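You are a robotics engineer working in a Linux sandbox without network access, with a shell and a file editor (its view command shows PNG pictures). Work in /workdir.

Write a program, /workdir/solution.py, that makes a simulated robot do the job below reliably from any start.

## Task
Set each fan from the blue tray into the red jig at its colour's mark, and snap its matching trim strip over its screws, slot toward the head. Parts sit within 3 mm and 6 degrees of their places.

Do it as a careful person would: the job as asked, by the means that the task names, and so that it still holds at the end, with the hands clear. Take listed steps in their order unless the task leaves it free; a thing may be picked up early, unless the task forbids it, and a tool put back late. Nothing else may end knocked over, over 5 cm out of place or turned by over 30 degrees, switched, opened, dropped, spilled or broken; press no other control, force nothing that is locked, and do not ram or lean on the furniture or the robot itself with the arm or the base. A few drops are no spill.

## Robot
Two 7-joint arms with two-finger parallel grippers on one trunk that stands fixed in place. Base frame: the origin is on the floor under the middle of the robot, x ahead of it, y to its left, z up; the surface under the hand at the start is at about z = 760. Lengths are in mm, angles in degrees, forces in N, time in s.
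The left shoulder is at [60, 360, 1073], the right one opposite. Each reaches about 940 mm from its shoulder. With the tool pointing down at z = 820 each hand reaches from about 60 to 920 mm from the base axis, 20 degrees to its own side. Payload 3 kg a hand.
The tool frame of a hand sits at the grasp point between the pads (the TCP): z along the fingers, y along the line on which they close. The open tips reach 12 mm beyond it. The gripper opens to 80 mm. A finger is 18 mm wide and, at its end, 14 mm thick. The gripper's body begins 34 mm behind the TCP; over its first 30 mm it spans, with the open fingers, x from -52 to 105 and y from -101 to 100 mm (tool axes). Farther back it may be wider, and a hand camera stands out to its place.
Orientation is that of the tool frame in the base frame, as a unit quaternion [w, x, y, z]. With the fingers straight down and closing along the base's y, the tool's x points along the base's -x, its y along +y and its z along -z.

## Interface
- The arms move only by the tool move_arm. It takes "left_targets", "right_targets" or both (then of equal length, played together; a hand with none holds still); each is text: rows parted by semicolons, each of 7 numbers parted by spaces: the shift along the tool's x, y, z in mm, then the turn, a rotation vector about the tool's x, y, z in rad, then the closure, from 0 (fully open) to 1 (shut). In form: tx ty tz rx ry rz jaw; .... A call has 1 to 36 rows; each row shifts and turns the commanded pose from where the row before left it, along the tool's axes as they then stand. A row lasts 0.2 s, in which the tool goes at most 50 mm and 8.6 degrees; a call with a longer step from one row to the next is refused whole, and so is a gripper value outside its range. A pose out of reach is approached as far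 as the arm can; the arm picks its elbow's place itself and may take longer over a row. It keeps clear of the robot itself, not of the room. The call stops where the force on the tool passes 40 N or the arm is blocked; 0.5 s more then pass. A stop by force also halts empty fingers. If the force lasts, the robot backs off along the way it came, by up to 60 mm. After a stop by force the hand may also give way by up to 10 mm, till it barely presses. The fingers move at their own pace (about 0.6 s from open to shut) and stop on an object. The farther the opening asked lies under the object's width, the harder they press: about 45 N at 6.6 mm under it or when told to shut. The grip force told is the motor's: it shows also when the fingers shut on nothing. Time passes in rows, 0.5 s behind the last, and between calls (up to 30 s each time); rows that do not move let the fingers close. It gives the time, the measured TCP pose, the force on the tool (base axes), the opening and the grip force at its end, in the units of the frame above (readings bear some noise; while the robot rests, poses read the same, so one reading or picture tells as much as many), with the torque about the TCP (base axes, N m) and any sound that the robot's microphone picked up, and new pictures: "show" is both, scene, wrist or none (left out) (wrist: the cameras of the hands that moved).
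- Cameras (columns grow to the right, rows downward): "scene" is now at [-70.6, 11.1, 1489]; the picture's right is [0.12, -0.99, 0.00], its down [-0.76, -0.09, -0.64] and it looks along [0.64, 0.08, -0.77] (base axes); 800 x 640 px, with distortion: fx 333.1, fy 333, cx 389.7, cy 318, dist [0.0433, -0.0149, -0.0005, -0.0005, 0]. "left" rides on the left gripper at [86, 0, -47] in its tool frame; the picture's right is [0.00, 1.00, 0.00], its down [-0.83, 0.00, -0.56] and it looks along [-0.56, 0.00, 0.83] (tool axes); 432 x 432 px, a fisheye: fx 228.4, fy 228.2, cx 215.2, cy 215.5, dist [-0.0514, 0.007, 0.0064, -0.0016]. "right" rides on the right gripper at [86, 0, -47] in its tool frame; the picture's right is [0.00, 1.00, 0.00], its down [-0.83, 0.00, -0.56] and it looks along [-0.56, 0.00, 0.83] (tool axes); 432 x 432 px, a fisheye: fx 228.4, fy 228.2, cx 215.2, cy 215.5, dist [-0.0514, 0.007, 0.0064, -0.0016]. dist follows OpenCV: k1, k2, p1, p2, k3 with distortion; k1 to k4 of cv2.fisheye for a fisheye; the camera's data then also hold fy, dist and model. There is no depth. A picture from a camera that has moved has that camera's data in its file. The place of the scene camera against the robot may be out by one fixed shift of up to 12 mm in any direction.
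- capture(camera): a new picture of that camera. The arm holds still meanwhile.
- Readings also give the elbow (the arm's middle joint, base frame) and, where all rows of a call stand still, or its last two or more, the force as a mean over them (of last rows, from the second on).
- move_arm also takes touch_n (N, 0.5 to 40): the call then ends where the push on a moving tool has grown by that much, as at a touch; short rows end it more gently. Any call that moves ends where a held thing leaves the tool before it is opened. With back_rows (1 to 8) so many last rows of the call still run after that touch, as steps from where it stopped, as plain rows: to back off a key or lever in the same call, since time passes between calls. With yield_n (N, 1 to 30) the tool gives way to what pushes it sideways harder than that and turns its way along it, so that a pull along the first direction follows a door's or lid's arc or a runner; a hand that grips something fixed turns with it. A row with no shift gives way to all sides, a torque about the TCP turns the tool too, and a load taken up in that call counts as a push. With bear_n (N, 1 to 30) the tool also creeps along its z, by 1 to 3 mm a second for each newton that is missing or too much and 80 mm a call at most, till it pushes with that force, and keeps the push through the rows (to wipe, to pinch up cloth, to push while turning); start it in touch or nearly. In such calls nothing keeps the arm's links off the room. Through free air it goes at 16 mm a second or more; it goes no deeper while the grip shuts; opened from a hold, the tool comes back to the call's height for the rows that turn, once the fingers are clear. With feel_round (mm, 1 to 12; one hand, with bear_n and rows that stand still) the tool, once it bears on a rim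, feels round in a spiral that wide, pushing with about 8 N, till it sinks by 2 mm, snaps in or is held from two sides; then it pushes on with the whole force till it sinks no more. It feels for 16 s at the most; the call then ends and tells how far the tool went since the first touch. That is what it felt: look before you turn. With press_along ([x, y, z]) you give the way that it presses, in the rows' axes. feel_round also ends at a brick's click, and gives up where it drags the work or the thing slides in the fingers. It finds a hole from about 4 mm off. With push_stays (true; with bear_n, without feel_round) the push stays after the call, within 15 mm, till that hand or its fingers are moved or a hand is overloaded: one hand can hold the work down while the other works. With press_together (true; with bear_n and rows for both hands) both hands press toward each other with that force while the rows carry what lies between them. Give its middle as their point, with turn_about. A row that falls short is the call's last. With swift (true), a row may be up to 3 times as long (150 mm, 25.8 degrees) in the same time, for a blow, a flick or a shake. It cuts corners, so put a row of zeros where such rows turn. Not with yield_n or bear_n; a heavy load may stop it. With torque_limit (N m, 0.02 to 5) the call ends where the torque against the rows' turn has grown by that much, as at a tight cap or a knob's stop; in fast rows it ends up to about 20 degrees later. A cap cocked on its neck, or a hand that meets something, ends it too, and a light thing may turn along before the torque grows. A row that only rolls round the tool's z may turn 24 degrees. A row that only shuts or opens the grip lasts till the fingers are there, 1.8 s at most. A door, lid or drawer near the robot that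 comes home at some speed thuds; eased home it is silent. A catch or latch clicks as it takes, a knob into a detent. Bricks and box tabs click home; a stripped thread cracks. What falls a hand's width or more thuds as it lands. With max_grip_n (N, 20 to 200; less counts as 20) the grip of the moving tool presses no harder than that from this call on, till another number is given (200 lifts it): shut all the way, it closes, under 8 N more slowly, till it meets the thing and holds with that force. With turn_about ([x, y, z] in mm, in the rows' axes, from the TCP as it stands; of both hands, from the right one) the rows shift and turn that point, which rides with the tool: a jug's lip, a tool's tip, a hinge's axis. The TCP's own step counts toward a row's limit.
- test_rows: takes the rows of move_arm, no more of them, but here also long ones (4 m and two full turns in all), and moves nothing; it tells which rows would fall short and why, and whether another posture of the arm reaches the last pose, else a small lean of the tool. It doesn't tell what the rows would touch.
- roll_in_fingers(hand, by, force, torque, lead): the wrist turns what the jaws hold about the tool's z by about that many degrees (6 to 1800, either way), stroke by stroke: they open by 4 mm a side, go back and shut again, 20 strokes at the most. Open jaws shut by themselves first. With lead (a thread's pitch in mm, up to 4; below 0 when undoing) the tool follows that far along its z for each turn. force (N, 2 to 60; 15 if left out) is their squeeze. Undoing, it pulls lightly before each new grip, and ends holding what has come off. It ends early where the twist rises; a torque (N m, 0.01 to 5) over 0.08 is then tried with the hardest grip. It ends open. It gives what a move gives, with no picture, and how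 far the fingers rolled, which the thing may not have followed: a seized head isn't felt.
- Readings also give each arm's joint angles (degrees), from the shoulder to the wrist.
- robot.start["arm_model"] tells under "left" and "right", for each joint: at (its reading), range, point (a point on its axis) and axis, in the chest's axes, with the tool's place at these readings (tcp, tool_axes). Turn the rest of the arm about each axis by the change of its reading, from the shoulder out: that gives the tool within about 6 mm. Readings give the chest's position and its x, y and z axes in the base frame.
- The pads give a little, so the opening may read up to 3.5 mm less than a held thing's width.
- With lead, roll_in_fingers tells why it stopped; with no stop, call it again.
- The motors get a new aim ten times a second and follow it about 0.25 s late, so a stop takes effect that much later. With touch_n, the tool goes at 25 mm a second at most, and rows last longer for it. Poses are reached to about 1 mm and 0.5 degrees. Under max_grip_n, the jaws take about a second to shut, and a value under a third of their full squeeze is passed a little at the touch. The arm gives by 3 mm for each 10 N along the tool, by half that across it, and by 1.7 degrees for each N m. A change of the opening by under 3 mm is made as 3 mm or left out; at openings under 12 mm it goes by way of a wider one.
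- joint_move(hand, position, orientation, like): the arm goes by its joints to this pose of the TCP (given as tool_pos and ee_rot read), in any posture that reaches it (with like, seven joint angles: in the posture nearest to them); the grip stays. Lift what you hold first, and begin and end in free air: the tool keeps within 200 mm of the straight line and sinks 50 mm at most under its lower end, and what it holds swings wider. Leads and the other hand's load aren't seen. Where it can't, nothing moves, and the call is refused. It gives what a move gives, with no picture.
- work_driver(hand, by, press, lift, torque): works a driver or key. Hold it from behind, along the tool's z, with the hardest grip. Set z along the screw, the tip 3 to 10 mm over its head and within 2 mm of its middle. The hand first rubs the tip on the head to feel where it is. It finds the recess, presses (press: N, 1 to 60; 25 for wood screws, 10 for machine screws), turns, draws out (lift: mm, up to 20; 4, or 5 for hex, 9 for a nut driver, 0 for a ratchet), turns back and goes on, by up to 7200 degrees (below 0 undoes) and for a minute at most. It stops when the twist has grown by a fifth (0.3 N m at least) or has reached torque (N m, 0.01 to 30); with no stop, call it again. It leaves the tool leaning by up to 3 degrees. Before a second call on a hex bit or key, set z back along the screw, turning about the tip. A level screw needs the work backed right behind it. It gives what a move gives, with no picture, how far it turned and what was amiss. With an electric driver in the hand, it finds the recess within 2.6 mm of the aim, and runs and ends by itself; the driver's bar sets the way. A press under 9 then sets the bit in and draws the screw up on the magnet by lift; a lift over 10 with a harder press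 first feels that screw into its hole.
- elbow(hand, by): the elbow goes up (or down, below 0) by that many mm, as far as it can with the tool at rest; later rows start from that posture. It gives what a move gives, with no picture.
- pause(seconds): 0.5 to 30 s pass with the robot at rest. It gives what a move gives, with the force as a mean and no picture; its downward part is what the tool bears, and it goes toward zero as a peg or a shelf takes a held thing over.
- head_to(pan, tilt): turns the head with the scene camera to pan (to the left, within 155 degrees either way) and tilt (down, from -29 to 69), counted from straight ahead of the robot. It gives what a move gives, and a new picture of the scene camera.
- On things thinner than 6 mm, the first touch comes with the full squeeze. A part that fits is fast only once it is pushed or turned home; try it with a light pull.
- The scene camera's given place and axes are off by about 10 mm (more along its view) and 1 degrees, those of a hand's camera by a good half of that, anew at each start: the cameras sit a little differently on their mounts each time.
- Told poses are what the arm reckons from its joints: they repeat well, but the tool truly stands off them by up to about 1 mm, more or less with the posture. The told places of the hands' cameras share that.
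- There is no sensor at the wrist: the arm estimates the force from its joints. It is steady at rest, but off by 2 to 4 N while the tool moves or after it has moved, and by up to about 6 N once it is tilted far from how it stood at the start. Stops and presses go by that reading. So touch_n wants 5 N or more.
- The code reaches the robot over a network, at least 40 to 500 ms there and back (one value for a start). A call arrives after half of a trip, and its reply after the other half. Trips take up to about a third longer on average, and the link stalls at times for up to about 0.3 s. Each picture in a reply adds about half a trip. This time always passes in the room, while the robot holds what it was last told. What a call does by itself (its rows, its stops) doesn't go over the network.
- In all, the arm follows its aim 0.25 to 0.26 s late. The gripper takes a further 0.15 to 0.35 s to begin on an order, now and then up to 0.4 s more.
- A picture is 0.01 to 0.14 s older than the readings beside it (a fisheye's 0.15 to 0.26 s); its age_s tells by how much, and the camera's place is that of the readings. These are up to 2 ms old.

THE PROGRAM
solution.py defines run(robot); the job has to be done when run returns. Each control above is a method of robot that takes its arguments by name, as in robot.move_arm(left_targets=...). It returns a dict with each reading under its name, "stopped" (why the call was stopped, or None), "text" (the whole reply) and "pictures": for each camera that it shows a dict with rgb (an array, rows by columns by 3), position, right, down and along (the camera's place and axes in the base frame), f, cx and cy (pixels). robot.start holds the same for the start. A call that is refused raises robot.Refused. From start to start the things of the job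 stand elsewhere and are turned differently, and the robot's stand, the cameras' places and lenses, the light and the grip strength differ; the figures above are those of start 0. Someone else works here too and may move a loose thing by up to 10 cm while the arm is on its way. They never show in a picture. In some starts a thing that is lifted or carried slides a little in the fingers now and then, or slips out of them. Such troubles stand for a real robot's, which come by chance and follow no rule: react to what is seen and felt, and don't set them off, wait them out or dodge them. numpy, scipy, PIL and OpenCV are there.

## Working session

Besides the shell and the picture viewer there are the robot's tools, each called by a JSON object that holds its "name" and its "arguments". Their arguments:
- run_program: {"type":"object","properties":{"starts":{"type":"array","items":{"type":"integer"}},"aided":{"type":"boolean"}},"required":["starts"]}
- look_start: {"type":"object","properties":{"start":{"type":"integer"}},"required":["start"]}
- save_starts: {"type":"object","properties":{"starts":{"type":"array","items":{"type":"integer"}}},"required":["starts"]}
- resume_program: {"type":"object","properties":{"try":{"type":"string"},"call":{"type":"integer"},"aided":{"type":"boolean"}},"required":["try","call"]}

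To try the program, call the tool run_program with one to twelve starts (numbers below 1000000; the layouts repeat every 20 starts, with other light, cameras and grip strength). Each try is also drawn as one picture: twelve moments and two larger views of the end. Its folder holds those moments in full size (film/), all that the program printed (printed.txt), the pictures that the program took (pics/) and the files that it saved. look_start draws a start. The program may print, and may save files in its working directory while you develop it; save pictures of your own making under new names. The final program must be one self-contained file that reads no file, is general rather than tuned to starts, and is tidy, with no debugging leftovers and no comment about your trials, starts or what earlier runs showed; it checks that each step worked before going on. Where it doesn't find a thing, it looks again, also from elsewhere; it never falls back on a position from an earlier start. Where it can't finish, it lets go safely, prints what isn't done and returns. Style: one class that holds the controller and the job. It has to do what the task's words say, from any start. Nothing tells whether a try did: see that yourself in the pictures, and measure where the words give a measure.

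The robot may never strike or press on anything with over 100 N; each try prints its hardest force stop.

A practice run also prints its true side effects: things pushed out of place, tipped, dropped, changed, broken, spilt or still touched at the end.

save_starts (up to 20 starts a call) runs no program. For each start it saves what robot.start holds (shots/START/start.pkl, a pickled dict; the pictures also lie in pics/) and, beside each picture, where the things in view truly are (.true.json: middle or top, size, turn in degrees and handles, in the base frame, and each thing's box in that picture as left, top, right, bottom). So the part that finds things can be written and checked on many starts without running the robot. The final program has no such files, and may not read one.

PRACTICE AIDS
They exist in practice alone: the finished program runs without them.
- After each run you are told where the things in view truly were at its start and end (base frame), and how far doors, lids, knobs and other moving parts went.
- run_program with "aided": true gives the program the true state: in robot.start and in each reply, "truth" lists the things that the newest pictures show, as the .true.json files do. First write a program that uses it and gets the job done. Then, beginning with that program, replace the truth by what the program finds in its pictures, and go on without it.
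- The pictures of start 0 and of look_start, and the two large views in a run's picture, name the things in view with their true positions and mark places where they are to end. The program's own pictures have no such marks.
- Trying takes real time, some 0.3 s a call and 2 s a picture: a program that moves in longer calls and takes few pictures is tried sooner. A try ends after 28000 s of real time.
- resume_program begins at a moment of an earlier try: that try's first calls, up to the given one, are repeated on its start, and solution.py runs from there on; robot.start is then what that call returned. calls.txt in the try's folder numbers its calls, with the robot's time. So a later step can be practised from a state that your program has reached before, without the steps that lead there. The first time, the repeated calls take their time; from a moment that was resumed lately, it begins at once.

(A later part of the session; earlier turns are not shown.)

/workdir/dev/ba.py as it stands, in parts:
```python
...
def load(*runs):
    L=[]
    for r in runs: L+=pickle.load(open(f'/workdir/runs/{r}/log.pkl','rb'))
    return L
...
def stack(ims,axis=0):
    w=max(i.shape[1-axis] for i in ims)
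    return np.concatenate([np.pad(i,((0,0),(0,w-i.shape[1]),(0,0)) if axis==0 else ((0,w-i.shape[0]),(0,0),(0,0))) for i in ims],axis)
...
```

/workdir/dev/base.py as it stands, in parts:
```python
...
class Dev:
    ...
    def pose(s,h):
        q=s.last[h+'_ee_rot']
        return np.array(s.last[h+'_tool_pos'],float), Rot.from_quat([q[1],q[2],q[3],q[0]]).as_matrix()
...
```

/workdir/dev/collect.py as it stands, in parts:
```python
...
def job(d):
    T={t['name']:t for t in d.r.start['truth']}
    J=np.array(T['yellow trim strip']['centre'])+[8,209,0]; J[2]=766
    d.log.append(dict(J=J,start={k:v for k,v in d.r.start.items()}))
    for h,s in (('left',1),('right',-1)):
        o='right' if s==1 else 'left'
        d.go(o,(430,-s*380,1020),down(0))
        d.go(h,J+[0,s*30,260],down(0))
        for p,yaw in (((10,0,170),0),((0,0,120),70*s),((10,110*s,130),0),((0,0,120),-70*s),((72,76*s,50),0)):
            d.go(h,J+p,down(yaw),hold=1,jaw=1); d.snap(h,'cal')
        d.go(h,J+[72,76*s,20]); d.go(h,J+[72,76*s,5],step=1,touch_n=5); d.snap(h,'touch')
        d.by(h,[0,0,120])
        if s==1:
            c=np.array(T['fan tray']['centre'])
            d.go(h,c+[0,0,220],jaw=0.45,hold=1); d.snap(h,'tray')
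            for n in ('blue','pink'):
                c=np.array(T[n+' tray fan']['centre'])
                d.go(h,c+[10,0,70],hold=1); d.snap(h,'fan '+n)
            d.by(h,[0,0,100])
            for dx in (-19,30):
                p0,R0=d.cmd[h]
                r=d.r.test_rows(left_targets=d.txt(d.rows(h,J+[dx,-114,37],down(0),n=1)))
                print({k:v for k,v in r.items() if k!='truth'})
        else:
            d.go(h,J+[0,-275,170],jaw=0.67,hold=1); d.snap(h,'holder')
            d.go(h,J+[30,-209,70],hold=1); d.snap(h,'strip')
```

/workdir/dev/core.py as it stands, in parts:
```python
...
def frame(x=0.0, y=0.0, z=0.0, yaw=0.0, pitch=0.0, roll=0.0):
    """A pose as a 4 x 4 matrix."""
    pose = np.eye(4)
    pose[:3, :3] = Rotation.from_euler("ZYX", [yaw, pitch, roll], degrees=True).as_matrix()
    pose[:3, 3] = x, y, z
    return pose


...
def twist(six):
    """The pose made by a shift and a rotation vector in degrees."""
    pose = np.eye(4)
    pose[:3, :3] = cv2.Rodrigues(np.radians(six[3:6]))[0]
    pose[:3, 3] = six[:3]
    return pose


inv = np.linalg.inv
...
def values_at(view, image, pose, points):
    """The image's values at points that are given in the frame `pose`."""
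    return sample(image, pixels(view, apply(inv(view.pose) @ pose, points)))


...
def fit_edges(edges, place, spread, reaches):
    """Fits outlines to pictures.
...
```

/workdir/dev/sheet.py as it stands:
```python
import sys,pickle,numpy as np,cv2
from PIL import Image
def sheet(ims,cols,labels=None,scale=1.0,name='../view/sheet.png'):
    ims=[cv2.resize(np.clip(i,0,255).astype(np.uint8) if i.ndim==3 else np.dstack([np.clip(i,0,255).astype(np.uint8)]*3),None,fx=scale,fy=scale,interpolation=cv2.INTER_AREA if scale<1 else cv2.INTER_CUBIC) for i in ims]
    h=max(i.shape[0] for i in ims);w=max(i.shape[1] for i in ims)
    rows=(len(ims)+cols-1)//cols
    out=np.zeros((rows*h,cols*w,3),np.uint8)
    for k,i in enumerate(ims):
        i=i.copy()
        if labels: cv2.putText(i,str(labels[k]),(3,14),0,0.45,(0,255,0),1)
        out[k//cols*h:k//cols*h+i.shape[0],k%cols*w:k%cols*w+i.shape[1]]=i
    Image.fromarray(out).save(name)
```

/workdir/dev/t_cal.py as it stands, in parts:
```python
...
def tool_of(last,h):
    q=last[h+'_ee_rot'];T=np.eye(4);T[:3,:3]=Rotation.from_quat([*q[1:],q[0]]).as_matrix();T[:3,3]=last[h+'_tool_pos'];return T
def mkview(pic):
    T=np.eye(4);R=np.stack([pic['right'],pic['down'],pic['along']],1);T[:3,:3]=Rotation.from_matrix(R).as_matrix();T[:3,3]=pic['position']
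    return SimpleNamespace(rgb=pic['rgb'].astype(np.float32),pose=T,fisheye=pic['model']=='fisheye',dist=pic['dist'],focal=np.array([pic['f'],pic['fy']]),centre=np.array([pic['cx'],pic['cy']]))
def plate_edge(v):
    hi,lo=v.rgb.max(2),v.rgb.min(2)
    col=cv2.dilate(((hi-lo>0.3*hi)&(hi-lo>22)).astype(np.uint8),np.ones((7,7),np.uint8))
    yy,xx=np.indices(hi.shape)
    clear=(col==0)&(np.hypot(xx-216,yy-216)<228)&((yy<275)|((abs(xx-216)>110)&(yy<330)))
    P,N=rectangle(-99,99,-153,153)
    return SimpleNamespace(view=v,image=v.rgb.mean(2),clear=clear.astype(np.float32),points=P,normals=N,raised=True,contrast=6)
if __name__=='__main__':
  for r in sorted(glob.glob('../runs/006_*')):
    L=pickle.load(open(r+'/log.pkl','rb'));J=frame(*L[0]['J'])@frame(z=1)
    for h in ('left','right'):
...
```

View /workdir/view/sheet.png

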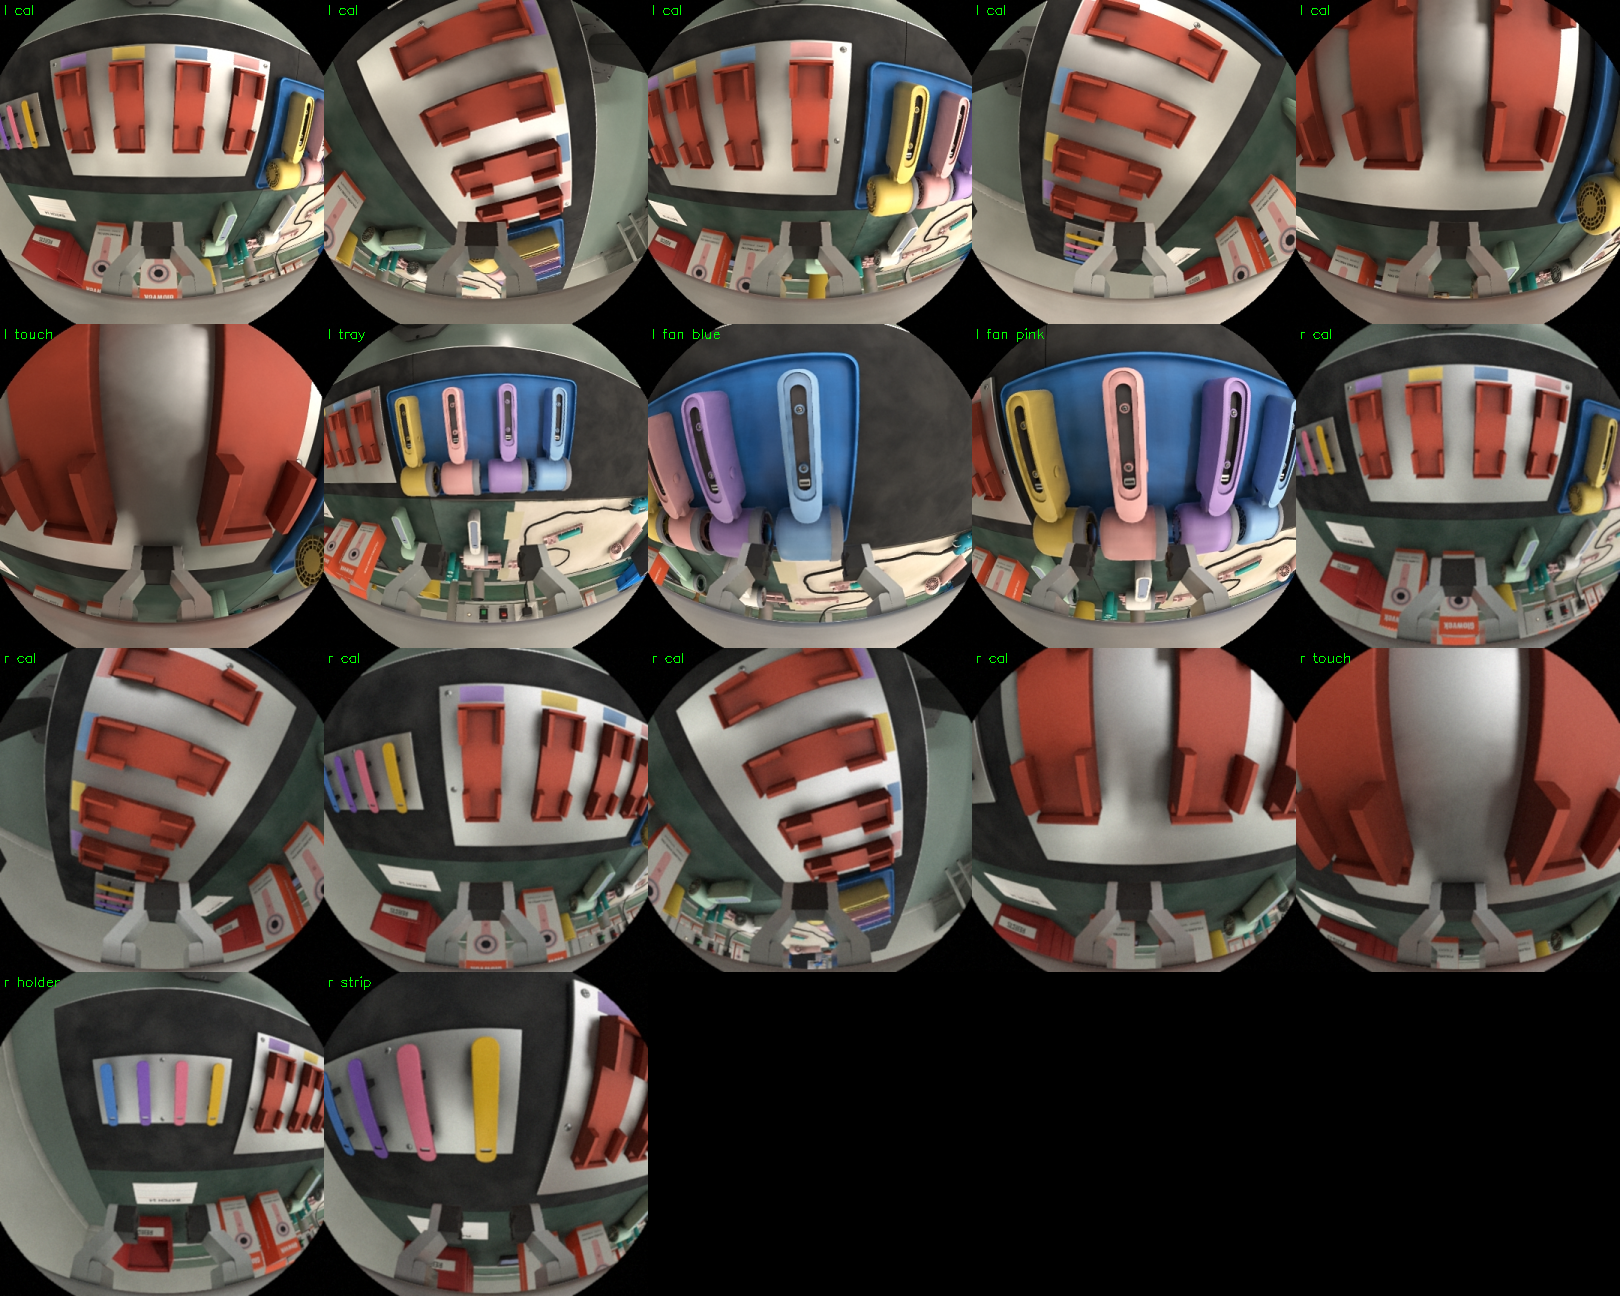

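View /workdir/view/sheet2.png

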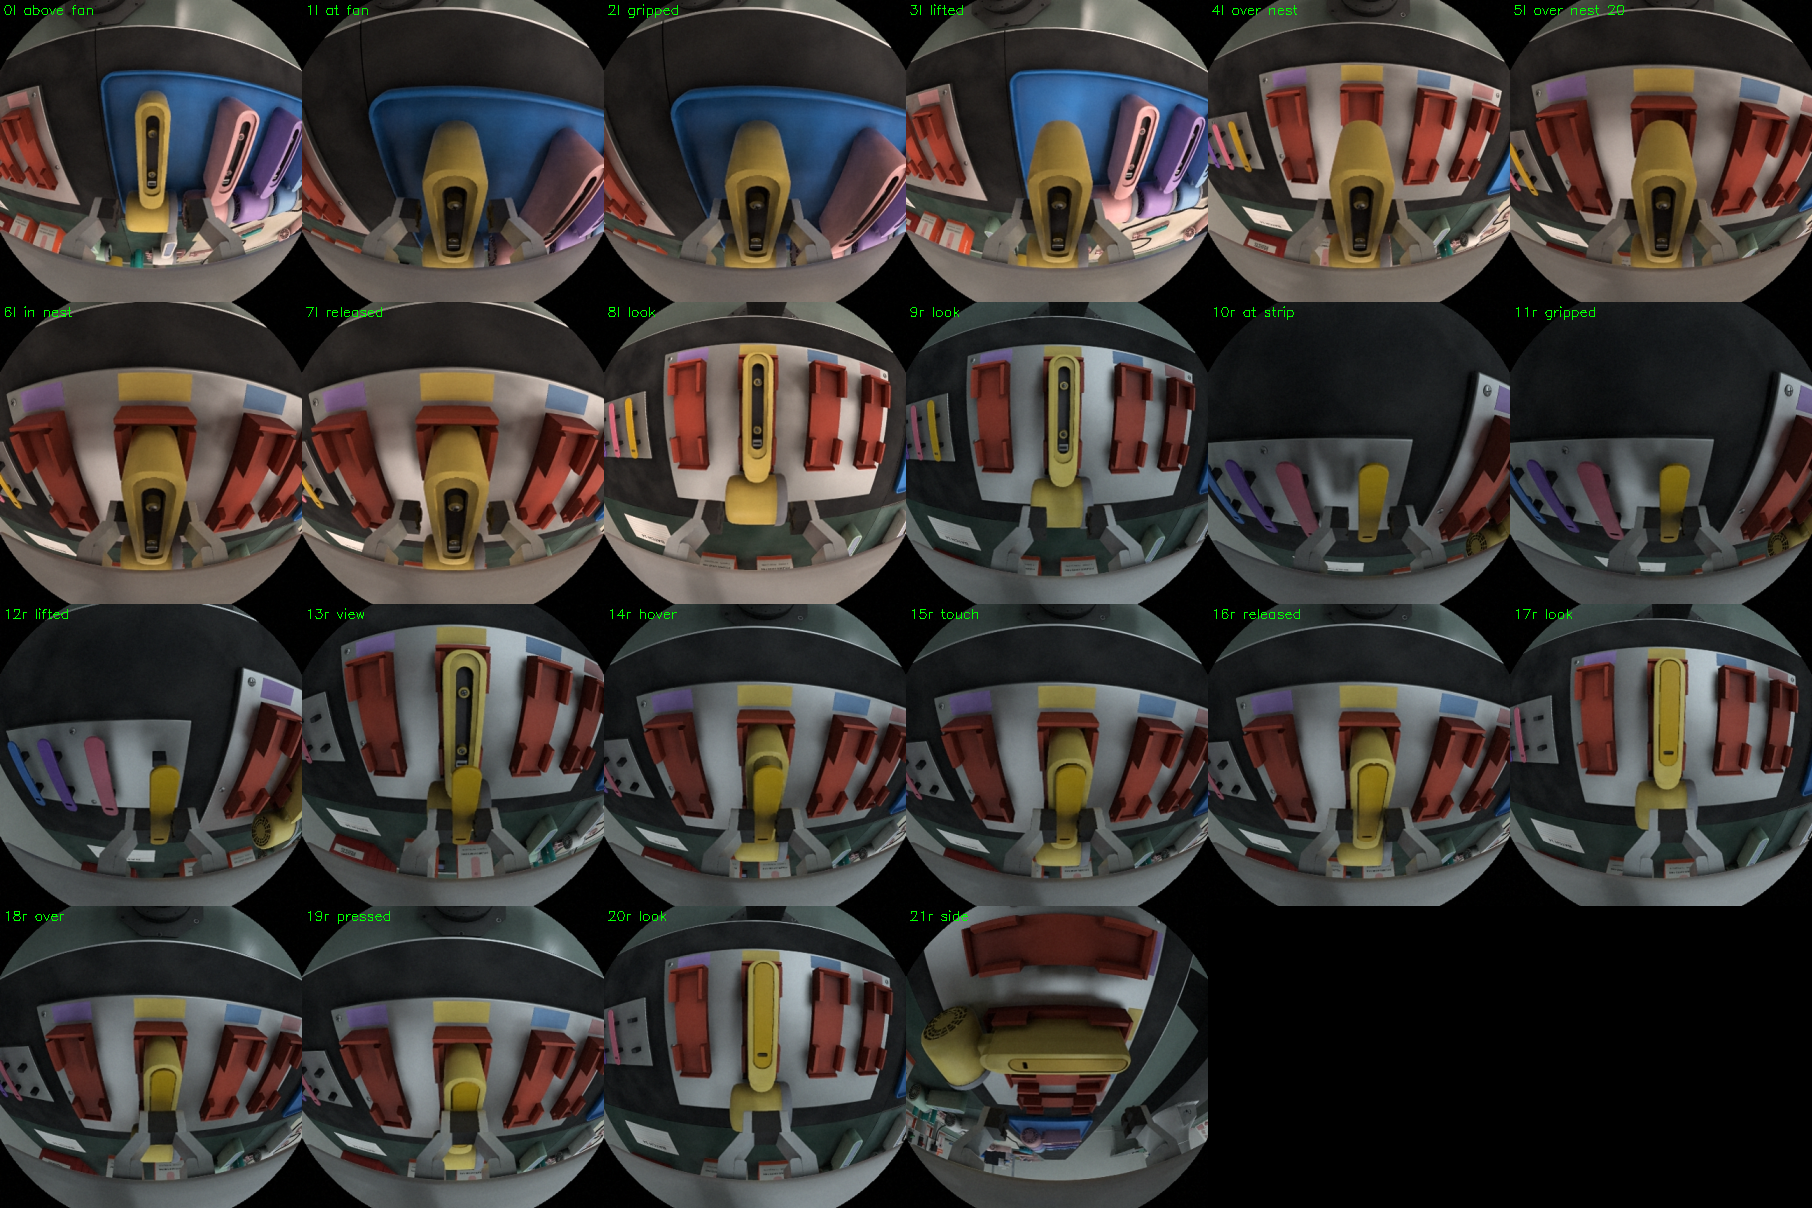

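```bash
cd /workdir/dev; cat > t_col.py <<'E'
from t_cal import *
def hsv(c):
    h=cv2.cvtColor(np.float32(c)[None,None]/255,cv2.COLOR_RGB2HSV)[0,0];return f'{h[0]:3.0f}/{h[1]:.2f}/{h[2]:.2f}'
def patch(x0,x1,y0,y1,z=0): return np.stack(np.meshgrid(np.linspace(x0,x1,7),np.linspace(y0,y1,7),[z]),-1).reshape(-1,3)
for r in sorted(glob.glob('../runs/006_*')):
    L=pickle.load(open(r+'/log.pkl','rb'));J=frame(*L[0]['J'])@frame(z=1)
    T={t['name']:t for t in L[0]['start']['truth']}
    for h in ('left','right'):
        ls=[l for l in L[1:] if l['hand']==h and l['tag']=='cal']
        tz=[l for l in L[1:] if l['hand']==h and l['tag']=='touch'][0]['last'][h+'_tool_pos'][2]-12
        J[2,3]=tz
        vs=[mkview(l['pic']) for l in ls];E=[plate_edge(v) for v in vs]
        def place(x): return [inv(v.pose@twist(x[12+6*i:])@twist(x[:6]))@J@twist(x[6:12]) for i,v in enumerate(vs)]
        x,n,sh=fit_edges(E,place,[8,8,8,.8,.8,.8,10,10,.1,.1,.1,2]+[.25,.25,.25,.04,.04,.04]*len(vs),(20,12,6,3,2,2))
        Jh=J@twist(x[6:12])
        print(r[-7:],h,x[:12],n,round(sh,2))
        for l in L[1:]:
            if l['hand']==h: l['view']=mkview(l['pic']);l['view'].pose=l['view'].pose@twist(x[:6]);l['jig']=Jh
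        W=[np.median(values_at(l['view'],l['view'].rgb,Jh,patch(55,90,-60,60)),0) for l in ls]
        print('  plate',[ (w/w.mean()).round(2).tolist() for w in W[:4]],[int(w.mean()) for w in W], 'body',[(lambda b:(b/b.mean()).round(2).tolist())(np.median(l['view'].rgb[400:420,150:280].reshape(-1,3),0)) for l in L[1:] if l['hand']==h and l['tag'] in('tray','holder','fan blue','strip')])
        g=W[0].mean()/W[0]
        v=ls[0]['view']
        print('  marks',[hsv(g*np.median(values_at(v,v.rgb,Jh,patch(-94,-86,y-12,y+12)),0)) for y in(-114,-38,38,114)],'nest',hsv(g*np.median(values_at(v,v.rgb,Jh,patch(-40,0,30,46,9)),0)))
    pickle.dump(L,open(r+'/cal.pkl','wb'))
E
python t_col.py
```

```text
start11 left [ 2.46  1.3   4.52  0.53  0.34  0.22  0.37 -0.57  0.   -0.09 -0.13 -0.08] 919 1.0
  plate [[1.0099999904632568, 0.9900000095367432, 1.0099999904632568], [0.9900000095367432, 1.0, 1.0099999904632568], [1.0, 0.9900000095367432, 1.0099999904632568], [1.0, 0.9900000095367432, 1.0099999904632568]] [181, 183, 155, 166, 148] body [[0.9900000095367432, 0.9900000095367432, 1.0099999904632568], [0.9700000286102295, 0.9800000190734863, 1.0399999618530273]]
  marks ['266/0.33/0.63', ' 47/0.54/0.71', '211/0.41/0.65', '357/0.22/0.79'] nest   7/0.63/0.67
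start11 right [-2.51 -1.03 22.71 -0.22  0.24 -0.3   1.04 -0.99  0.   -0.04 -0.04  0.24] 775 1.0
  plate [[1.0099999904632568, 0.9900000095367432, 1.0], [1.0, 0.9900000095367432, 1.0099999904632568], [1.0, 1.0, 1.0], [1.0, 1.0, 1.0]] [175, 180, 154, 159, 150] body [[1.0, 1.0099999904632568, 0.9800000190734863], [1.1100000143051147, 0.9800000190734863, 0.9100000262260437]]
  marks ['264/0.33/0.69', ' 47/0.50/0.84', '212/0.36/0.84', '353/0.20/0.90'] nest   7/0.60/0.75
start13 left [ 5.75 -4.72  1.49 -0.42 -0.   -0.56 -0.01 -0.15  0.   -0.03 -0.05 -0.04] 900 1.0
  plate [[0.9700000286102295, 1.0, 1.0299999713897705], [0.949999988079071, 1.0099999904632568, 1.0499999523162842], [0.9700000286102295, 1.0, 1.0299999713897705], [0.9599999785423279, 1.0, 1.0399999618530273]] [147, 144, 138, 150, 128] body [[0.949999988079071, 1.0, 1.0499999523162842], [0.9300000071525574, 0.9900000095367432, 1.0800000429153442]]
  marks ['265/0.32/0.68', ' 46/0.52/0.76', '212/0.43/0.67', '353/0.23/0.78'] nest   7/0.65/0.62
start13 right [ 4.73  3.09 -3.02  0.01 -0.13 -0.01  0.42 -0.1  -0.   -0.03 -0.03  0.02] 971 1.0
  plate [[0.9599999785423279, 1.0, 1.0399999618530273], [0.9599999785423279, 1.0099999904632568, 1.0399999618530273], [0.9599999785423279, 1.0, 1.0399999618530273], [0.949999988079071, 1.0, 1.0499999523162842]] [137, 151, 156, 151, 147] body [[0.949999988079071, 1.0099999904632568, 1.0399999618530273], [0.9700000286102295, 1.0, 1.0299999713897705]]
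  marks ['267/0.31/0.62', ' 46/0.51/0.78', '213/0.36/0.76', '354/0.21/0.84'] nest   7/0.63/0.67
start17 left [ 2.71  0.35 -3.89 -0.11  0.62 -0.   -0.37  0.72 -0.   -0.09 -0.01  0.15] 1047 1.0
  plate [[1.0299999713897705, 1.0099999904632568, 0.9599999785423279], [1.0299999713897705, 1.0099999904632568, 0.9599999785423279], [1.0399999618530273, 1.0099999904632568, 0.9599999785423279], [1.0299999713897705, 1.0099999904632568, 0.9599999785423279]] [191, 178, 202, 180, 169] body [[1.0299999713897705, 1.0099999904632568, 0.9599999785423279], [1.0199999809265137, 1.0, 0.9800000190734863]]
  marks ['267/0.33/0.56', ' 46/0.54/0.78', '213/0.35/0.83', '356/0.18/0.96'] nest   8/0.62/0.80
start17 right [ 2.   -2.06 -3.54 -0.13  0.59  0.   -1.32 -0.11 -0.   -0.01 -0.01  0.  ] 982 1.0
  plate [[1.0199999809265137, 1.0, 0.9700000286102295], [1.0199999809265137, 1.0, 0.9800000190734863], [1.0299999713897705, 1.0, 0.9700000286102295], [1.0099999904632568, 1.0099999904632568, 0.9800000190734863]] [200, 200, 158, 186, 174] body [[1.0199999809265137, 1.0099999904632568, 0.9700000286102295], [1.0399999618530273, 1.0, 0.9599999785423279]]
  marks ['268/0.30/0.81', ' 46/0.53/0.85', '211/0.38/0.79', '358/0.24/0.82'] nest   8/0.62/0.82
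_start2 left [  6.07  -3.47 -11.27  -0.1   -0.5   -0.11   0.08   0.25  -0.    -0.05  -0.09   0.03] 1010 1.0
  plate [[1.0, 1.0, 1.0], [1.0, 1.0, 1.0], [1.0099999904632568, 1.0, 1.0], [1.0099999904632568, 1.0, 1.0]] [250, 206, 242, 248, 210] body [[0.9900000095367432, 1.0, 1.0], [0.9900000095367432, 0.9900000095367432, 1.0099999904632568]]
  marks ['267/0.31/0.72', ' 46/0.53/0.85', '212/0.40/0.77', '356/0.22/0.93'] nest   8/0.60/0.85
_start2 right [-0.98  1.37 -0.54  0.2   0.53  0.5  -0.13 -0.51 -0.   -0.02 -0.07  0.01] 1032 1.0
  plate [[0.9900000095367432, 1.0, 1.0099999904632568], [0.9900000095367432, 1.0, 1.0099999904632568], [0.9800000190734863, 1.0099999904632568, 1.0099999904632568], [0.9800000190734863, 1.0099999904632568, 1.0099999904632568]] [234, 247, 178, 212, 199] body [[0.9800000190734863, 1.0099999904632568, 1.0099999904632568], [1.0, 1.0, 0.9900000095367432]]
  marks ['265/0.30/0.71', ' 48/0.50/0.89', '211/0.35/0.90', '356/0.18/0.97'] nest   8/0.60/0.86
_start6 left [ 1.88 -1.13  2.1   0.11  0.42 -0.46 -0.59 -0.29  0.   -0.07 -0.05 -0.16] 965 1.0
  plate [[1.0700000524520874, 1.0099999904632568, 0.9200000166893005], [1.0499999523162842, 1.0199999809265137, 0.9300000071525574], [1.0700000524520874, 1.0099999904632568, 0.9200000166893005], [1.059999942779541, 1.0199999809265137, 0.9200000166893005]] [188, 177, 182, 193, 155] body [[1.059999942779541, 1.0099999904632568, 0.9300000071525574], [1.0499999523162842, 1.0, 0.949999988079071]]
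  marks ['266/0.34/0.61', ' 46/0.54/0.71', '214/0.38/0.83', '350/0.20/0.93'] nest   7/0.61/0.76
_start6 right [ 0.26 -3.74 11.92 -0.05 -0.17  0.11 -0.46 -0.76  0.    0.02 -0.02 -0.12] 941 1.0
  plate [[1.0199999809265137, 1.0199999809265137, 0.9599999785423279], [1.0199999809265137, 1.0199999809265137, 0.9599999785423279], [1.0199999809265137, 1.0199999809265137, 0.9599999785423279], [1.0199999809265137, 1.0099999904632568, 0.9700000286102295]] [167, 163, 148, 163, 152] body [[1.0299999713897705, 1.0299999713897705, 0.949999988079071], [1.1100000143051147, 1.0099999904632568, 0.8799999952316284]]
  marks ['265/0.34/0.66', ' 45/0.51/0.79', '216/0.38/0.74', '350/0.23/0.78'] nest   6/0.61/0.69
_start9 left [ 4.58 -1.06 -0.5   0.22  0.14 -0.94  0.16 -0.41  0.   -0.14 -0.05  0.03] 928 1.0
  plate [[0.9800000190734863, 0.9900000095367432, 1.0299999713897705], [0.9800000190734863, 0.9900000095367432, 1.0299999713897705], [0.9900000095367432, 0.9800000190734863, 1.0299999713897705], [0.9900000095367432, 0.9900000095367432, 1.0299999713897705]] [173, 163, 155, 165, 150] body [[0.9900000095367432, 0.9900000095367432, 1.0199999809265137], [0.9800000190734863, 0.9800000190734863, 1.0399999618530273]]
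  marks ['268/0.34/0.54', ' 45/0.55/0.69', '213/0.36/0.72', '356/0.22/0.87'] nest   7/0.63/0.71
_start9 right [-3.17  0.46 -5.3  -0.13  0.5  -0.12  0.44 -0.72 -0.   -0.13 -0.03 -0.07] 1027 1.0
  plate [[1.0299999713897705, 0.9900000095367432, 0.9800000190734863], [1.0199999809265137, 0.9900000095367432, 0.9900000095367432], [1.0199999809265137, 1.0, 0.9800000190734863], [1.0199999809265137, 1.0, 0.9900000095367432]] [171, 183, 169, 178, 167] body [[1.0299999713897705, 1.0, 0.9700000286102295], [1.0399999618530273, 0.9900000095367432, 0.9700000286102295]]
  marks ['268/0.31/0.66', ' 47/0.54/0.70', '211/0.38/0.67', '359/0.24/0.75'] nest   7/0.63/0.70
```

```bash
cd /workdir/dev; cat > t_col2.py <<'E'
from t_cal import *
from sheet import sheet
def patch(x0,x1,y0,y1,z=0): return np.stack(np.meshgrid(np.linspace(x0,x1,7),np.linspace(y0,y1,7),[z]),-1).reshape(-1,3)
def hsv(c):
    h=cv2.cvtColor(np.float32(c)[None,None]/255,cv2.COLOR_RGB2HSV)[0,0];return f'{h[0]:3.0f}/{h[1]:.2f}/{h[2]:.2f}'
ims=[];lab=[]
for r in sorted(glob.glob('../runs/006_*')):
    L=pickle.load(open(r+'/cal.pkl','rb'));T={t['name']:t for t in L[0]['start']['truth']}
    G={}
    for l in L[1:]:
        h=l['hand'];v=l['view']
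        if h not in G:
            w=np.median(values_at(v,v.rgb,l['jig'],patch(55,90,-60,60)),0);G[h]=w.mean()/w
        rgb=v.rgb*G[h]
        if l['tag']=='holder':
            print(r[-7:],'strips',[hsv(np.median(values_at(v,rgb,frame(*T[c+' trim strip']['centre']),patch(-20,20,-3,3,3)),0)) for c in('yellow','pink','purple','blue')])
        if l['tag']=='tray':
            F=[frame(*T[c+' tray fan']['centre'],T[c+' tray fan']['turn'] if 'turn' in T[c+' tray fan'] else 0) for c in('yellow','pink','purple','blue')]
            print(r[-7:],'heads',[hsv(np.median(values_at(v,rgb,f,patch(45,65,-15,5,27)),0)) for f in F],'nose',[hsv(np.median(values_at(v,rgb,f,patch(8,18,-5,5,18)),0)) for f in F],'tray',hsv(np.median(values_at(v,rgb,F[1],patch(-60,0,30,44,-25)),0)))
        if l['tag'] in('tray','fan blue','strip'):
            ims.append(rgb);lab.append(r[-7:]+l['tag'])
print(T['blue tray fan'])
sheet(ims,6,lab,0.7)
E
python t_col2.py
```

```text
start11 heads [' 48/0.53/0.80', '358/0.23/0.88', '263/0.28/0.94', '198/0.27/0.99'] nose [' 47/0.49/0.83', '358/0.22/0.94', '264/0.29/0.98', '201/0.30/0.99'] tray 215/0.61/0.68
start11 strips [' 45/0.74/0.77', '343/0.45/0.77', '263/0.50/0.67', '215/0.64/0.71']
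start13 heads [' 48/0.52/0.71', '355/0.23/0.76', '261/0.30/0.84', '206/0.32/0.97'] nose [' 48/0.51/0.72', '355/0.23/0.78', '263/0.30/0.88', '208/0.35/0.96'] tray 215/0.63/0.63
start13 strips [' 45/0.77/0.84', '344/0.46/0.84', '264/0.52/0.71', '215/0.65/0.73']
start17 heads [' 48/0.52/0.86', '357/0.21/0.92', '266/0.29/0.90', '207/0.29/0.99'] nose [' 49/0.48/0.92', '354/0.16/0.96', '267/0.28/0.95', '207/0.32/0.98'] tray 213/0.61/0.73
start17 strips [' 45/0.77/0.92', '345/0.44/0.91', '264/0.48/0.79', '215/0.62/0.84']
_start2 heads [' 48/0.51/0.84', '358/0.22/0.88', '266/0.26/0.92', '202/0.25/0.98'] nose [' 48/0.44/0.90', '356/0.19/0.93', '269/0.25/0.95', '201/0.27/0.98'] tray 213/0.61/0.71
_start2 strips [' 46/0.71/0.92', '344/0.41/0.92', '262/0.44/0.83', '215/0.58/0.85']
_start6 heads [' 47/0.53/0.75', '356/0.23/0.83', '263/0.31/0.85', '210/0.33/0.98'] nose [' 47/0.49/0.79', '353/0.21/0.89', '263/0.31/0.90', '210/0.36/0.97'] tray 215/0.63/0.65
_start6 strips [' 44/0.75/0.80', '342/0.45/0.80', '262/0.50/0.71', '216/0.63/0.74']
_start9 heads [' 47/0.52/0.85', '357/0.23/0.90', '268/0.29/0.86', '206/0.28/0.93'] nose [' 47/0.48/0.89', '355/0.20/0.93', '269/0.28/0.89', '206/0.31/0.92'] tray 215/0.62/0.63
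_start9 strips [' 44/0.75/0.87', '345/0.45/0.87', '264/0.49/0.74', '215/0.62/0.78']
{'name': 'blue tray fan', 'centre': [612.0, 572.0, 789.0], 'size': [174.0, 61.0, 57.0], 'yaw': 1.0, 'tilt': 3, 'foot_top_z': [755.0, 823.0]}
```

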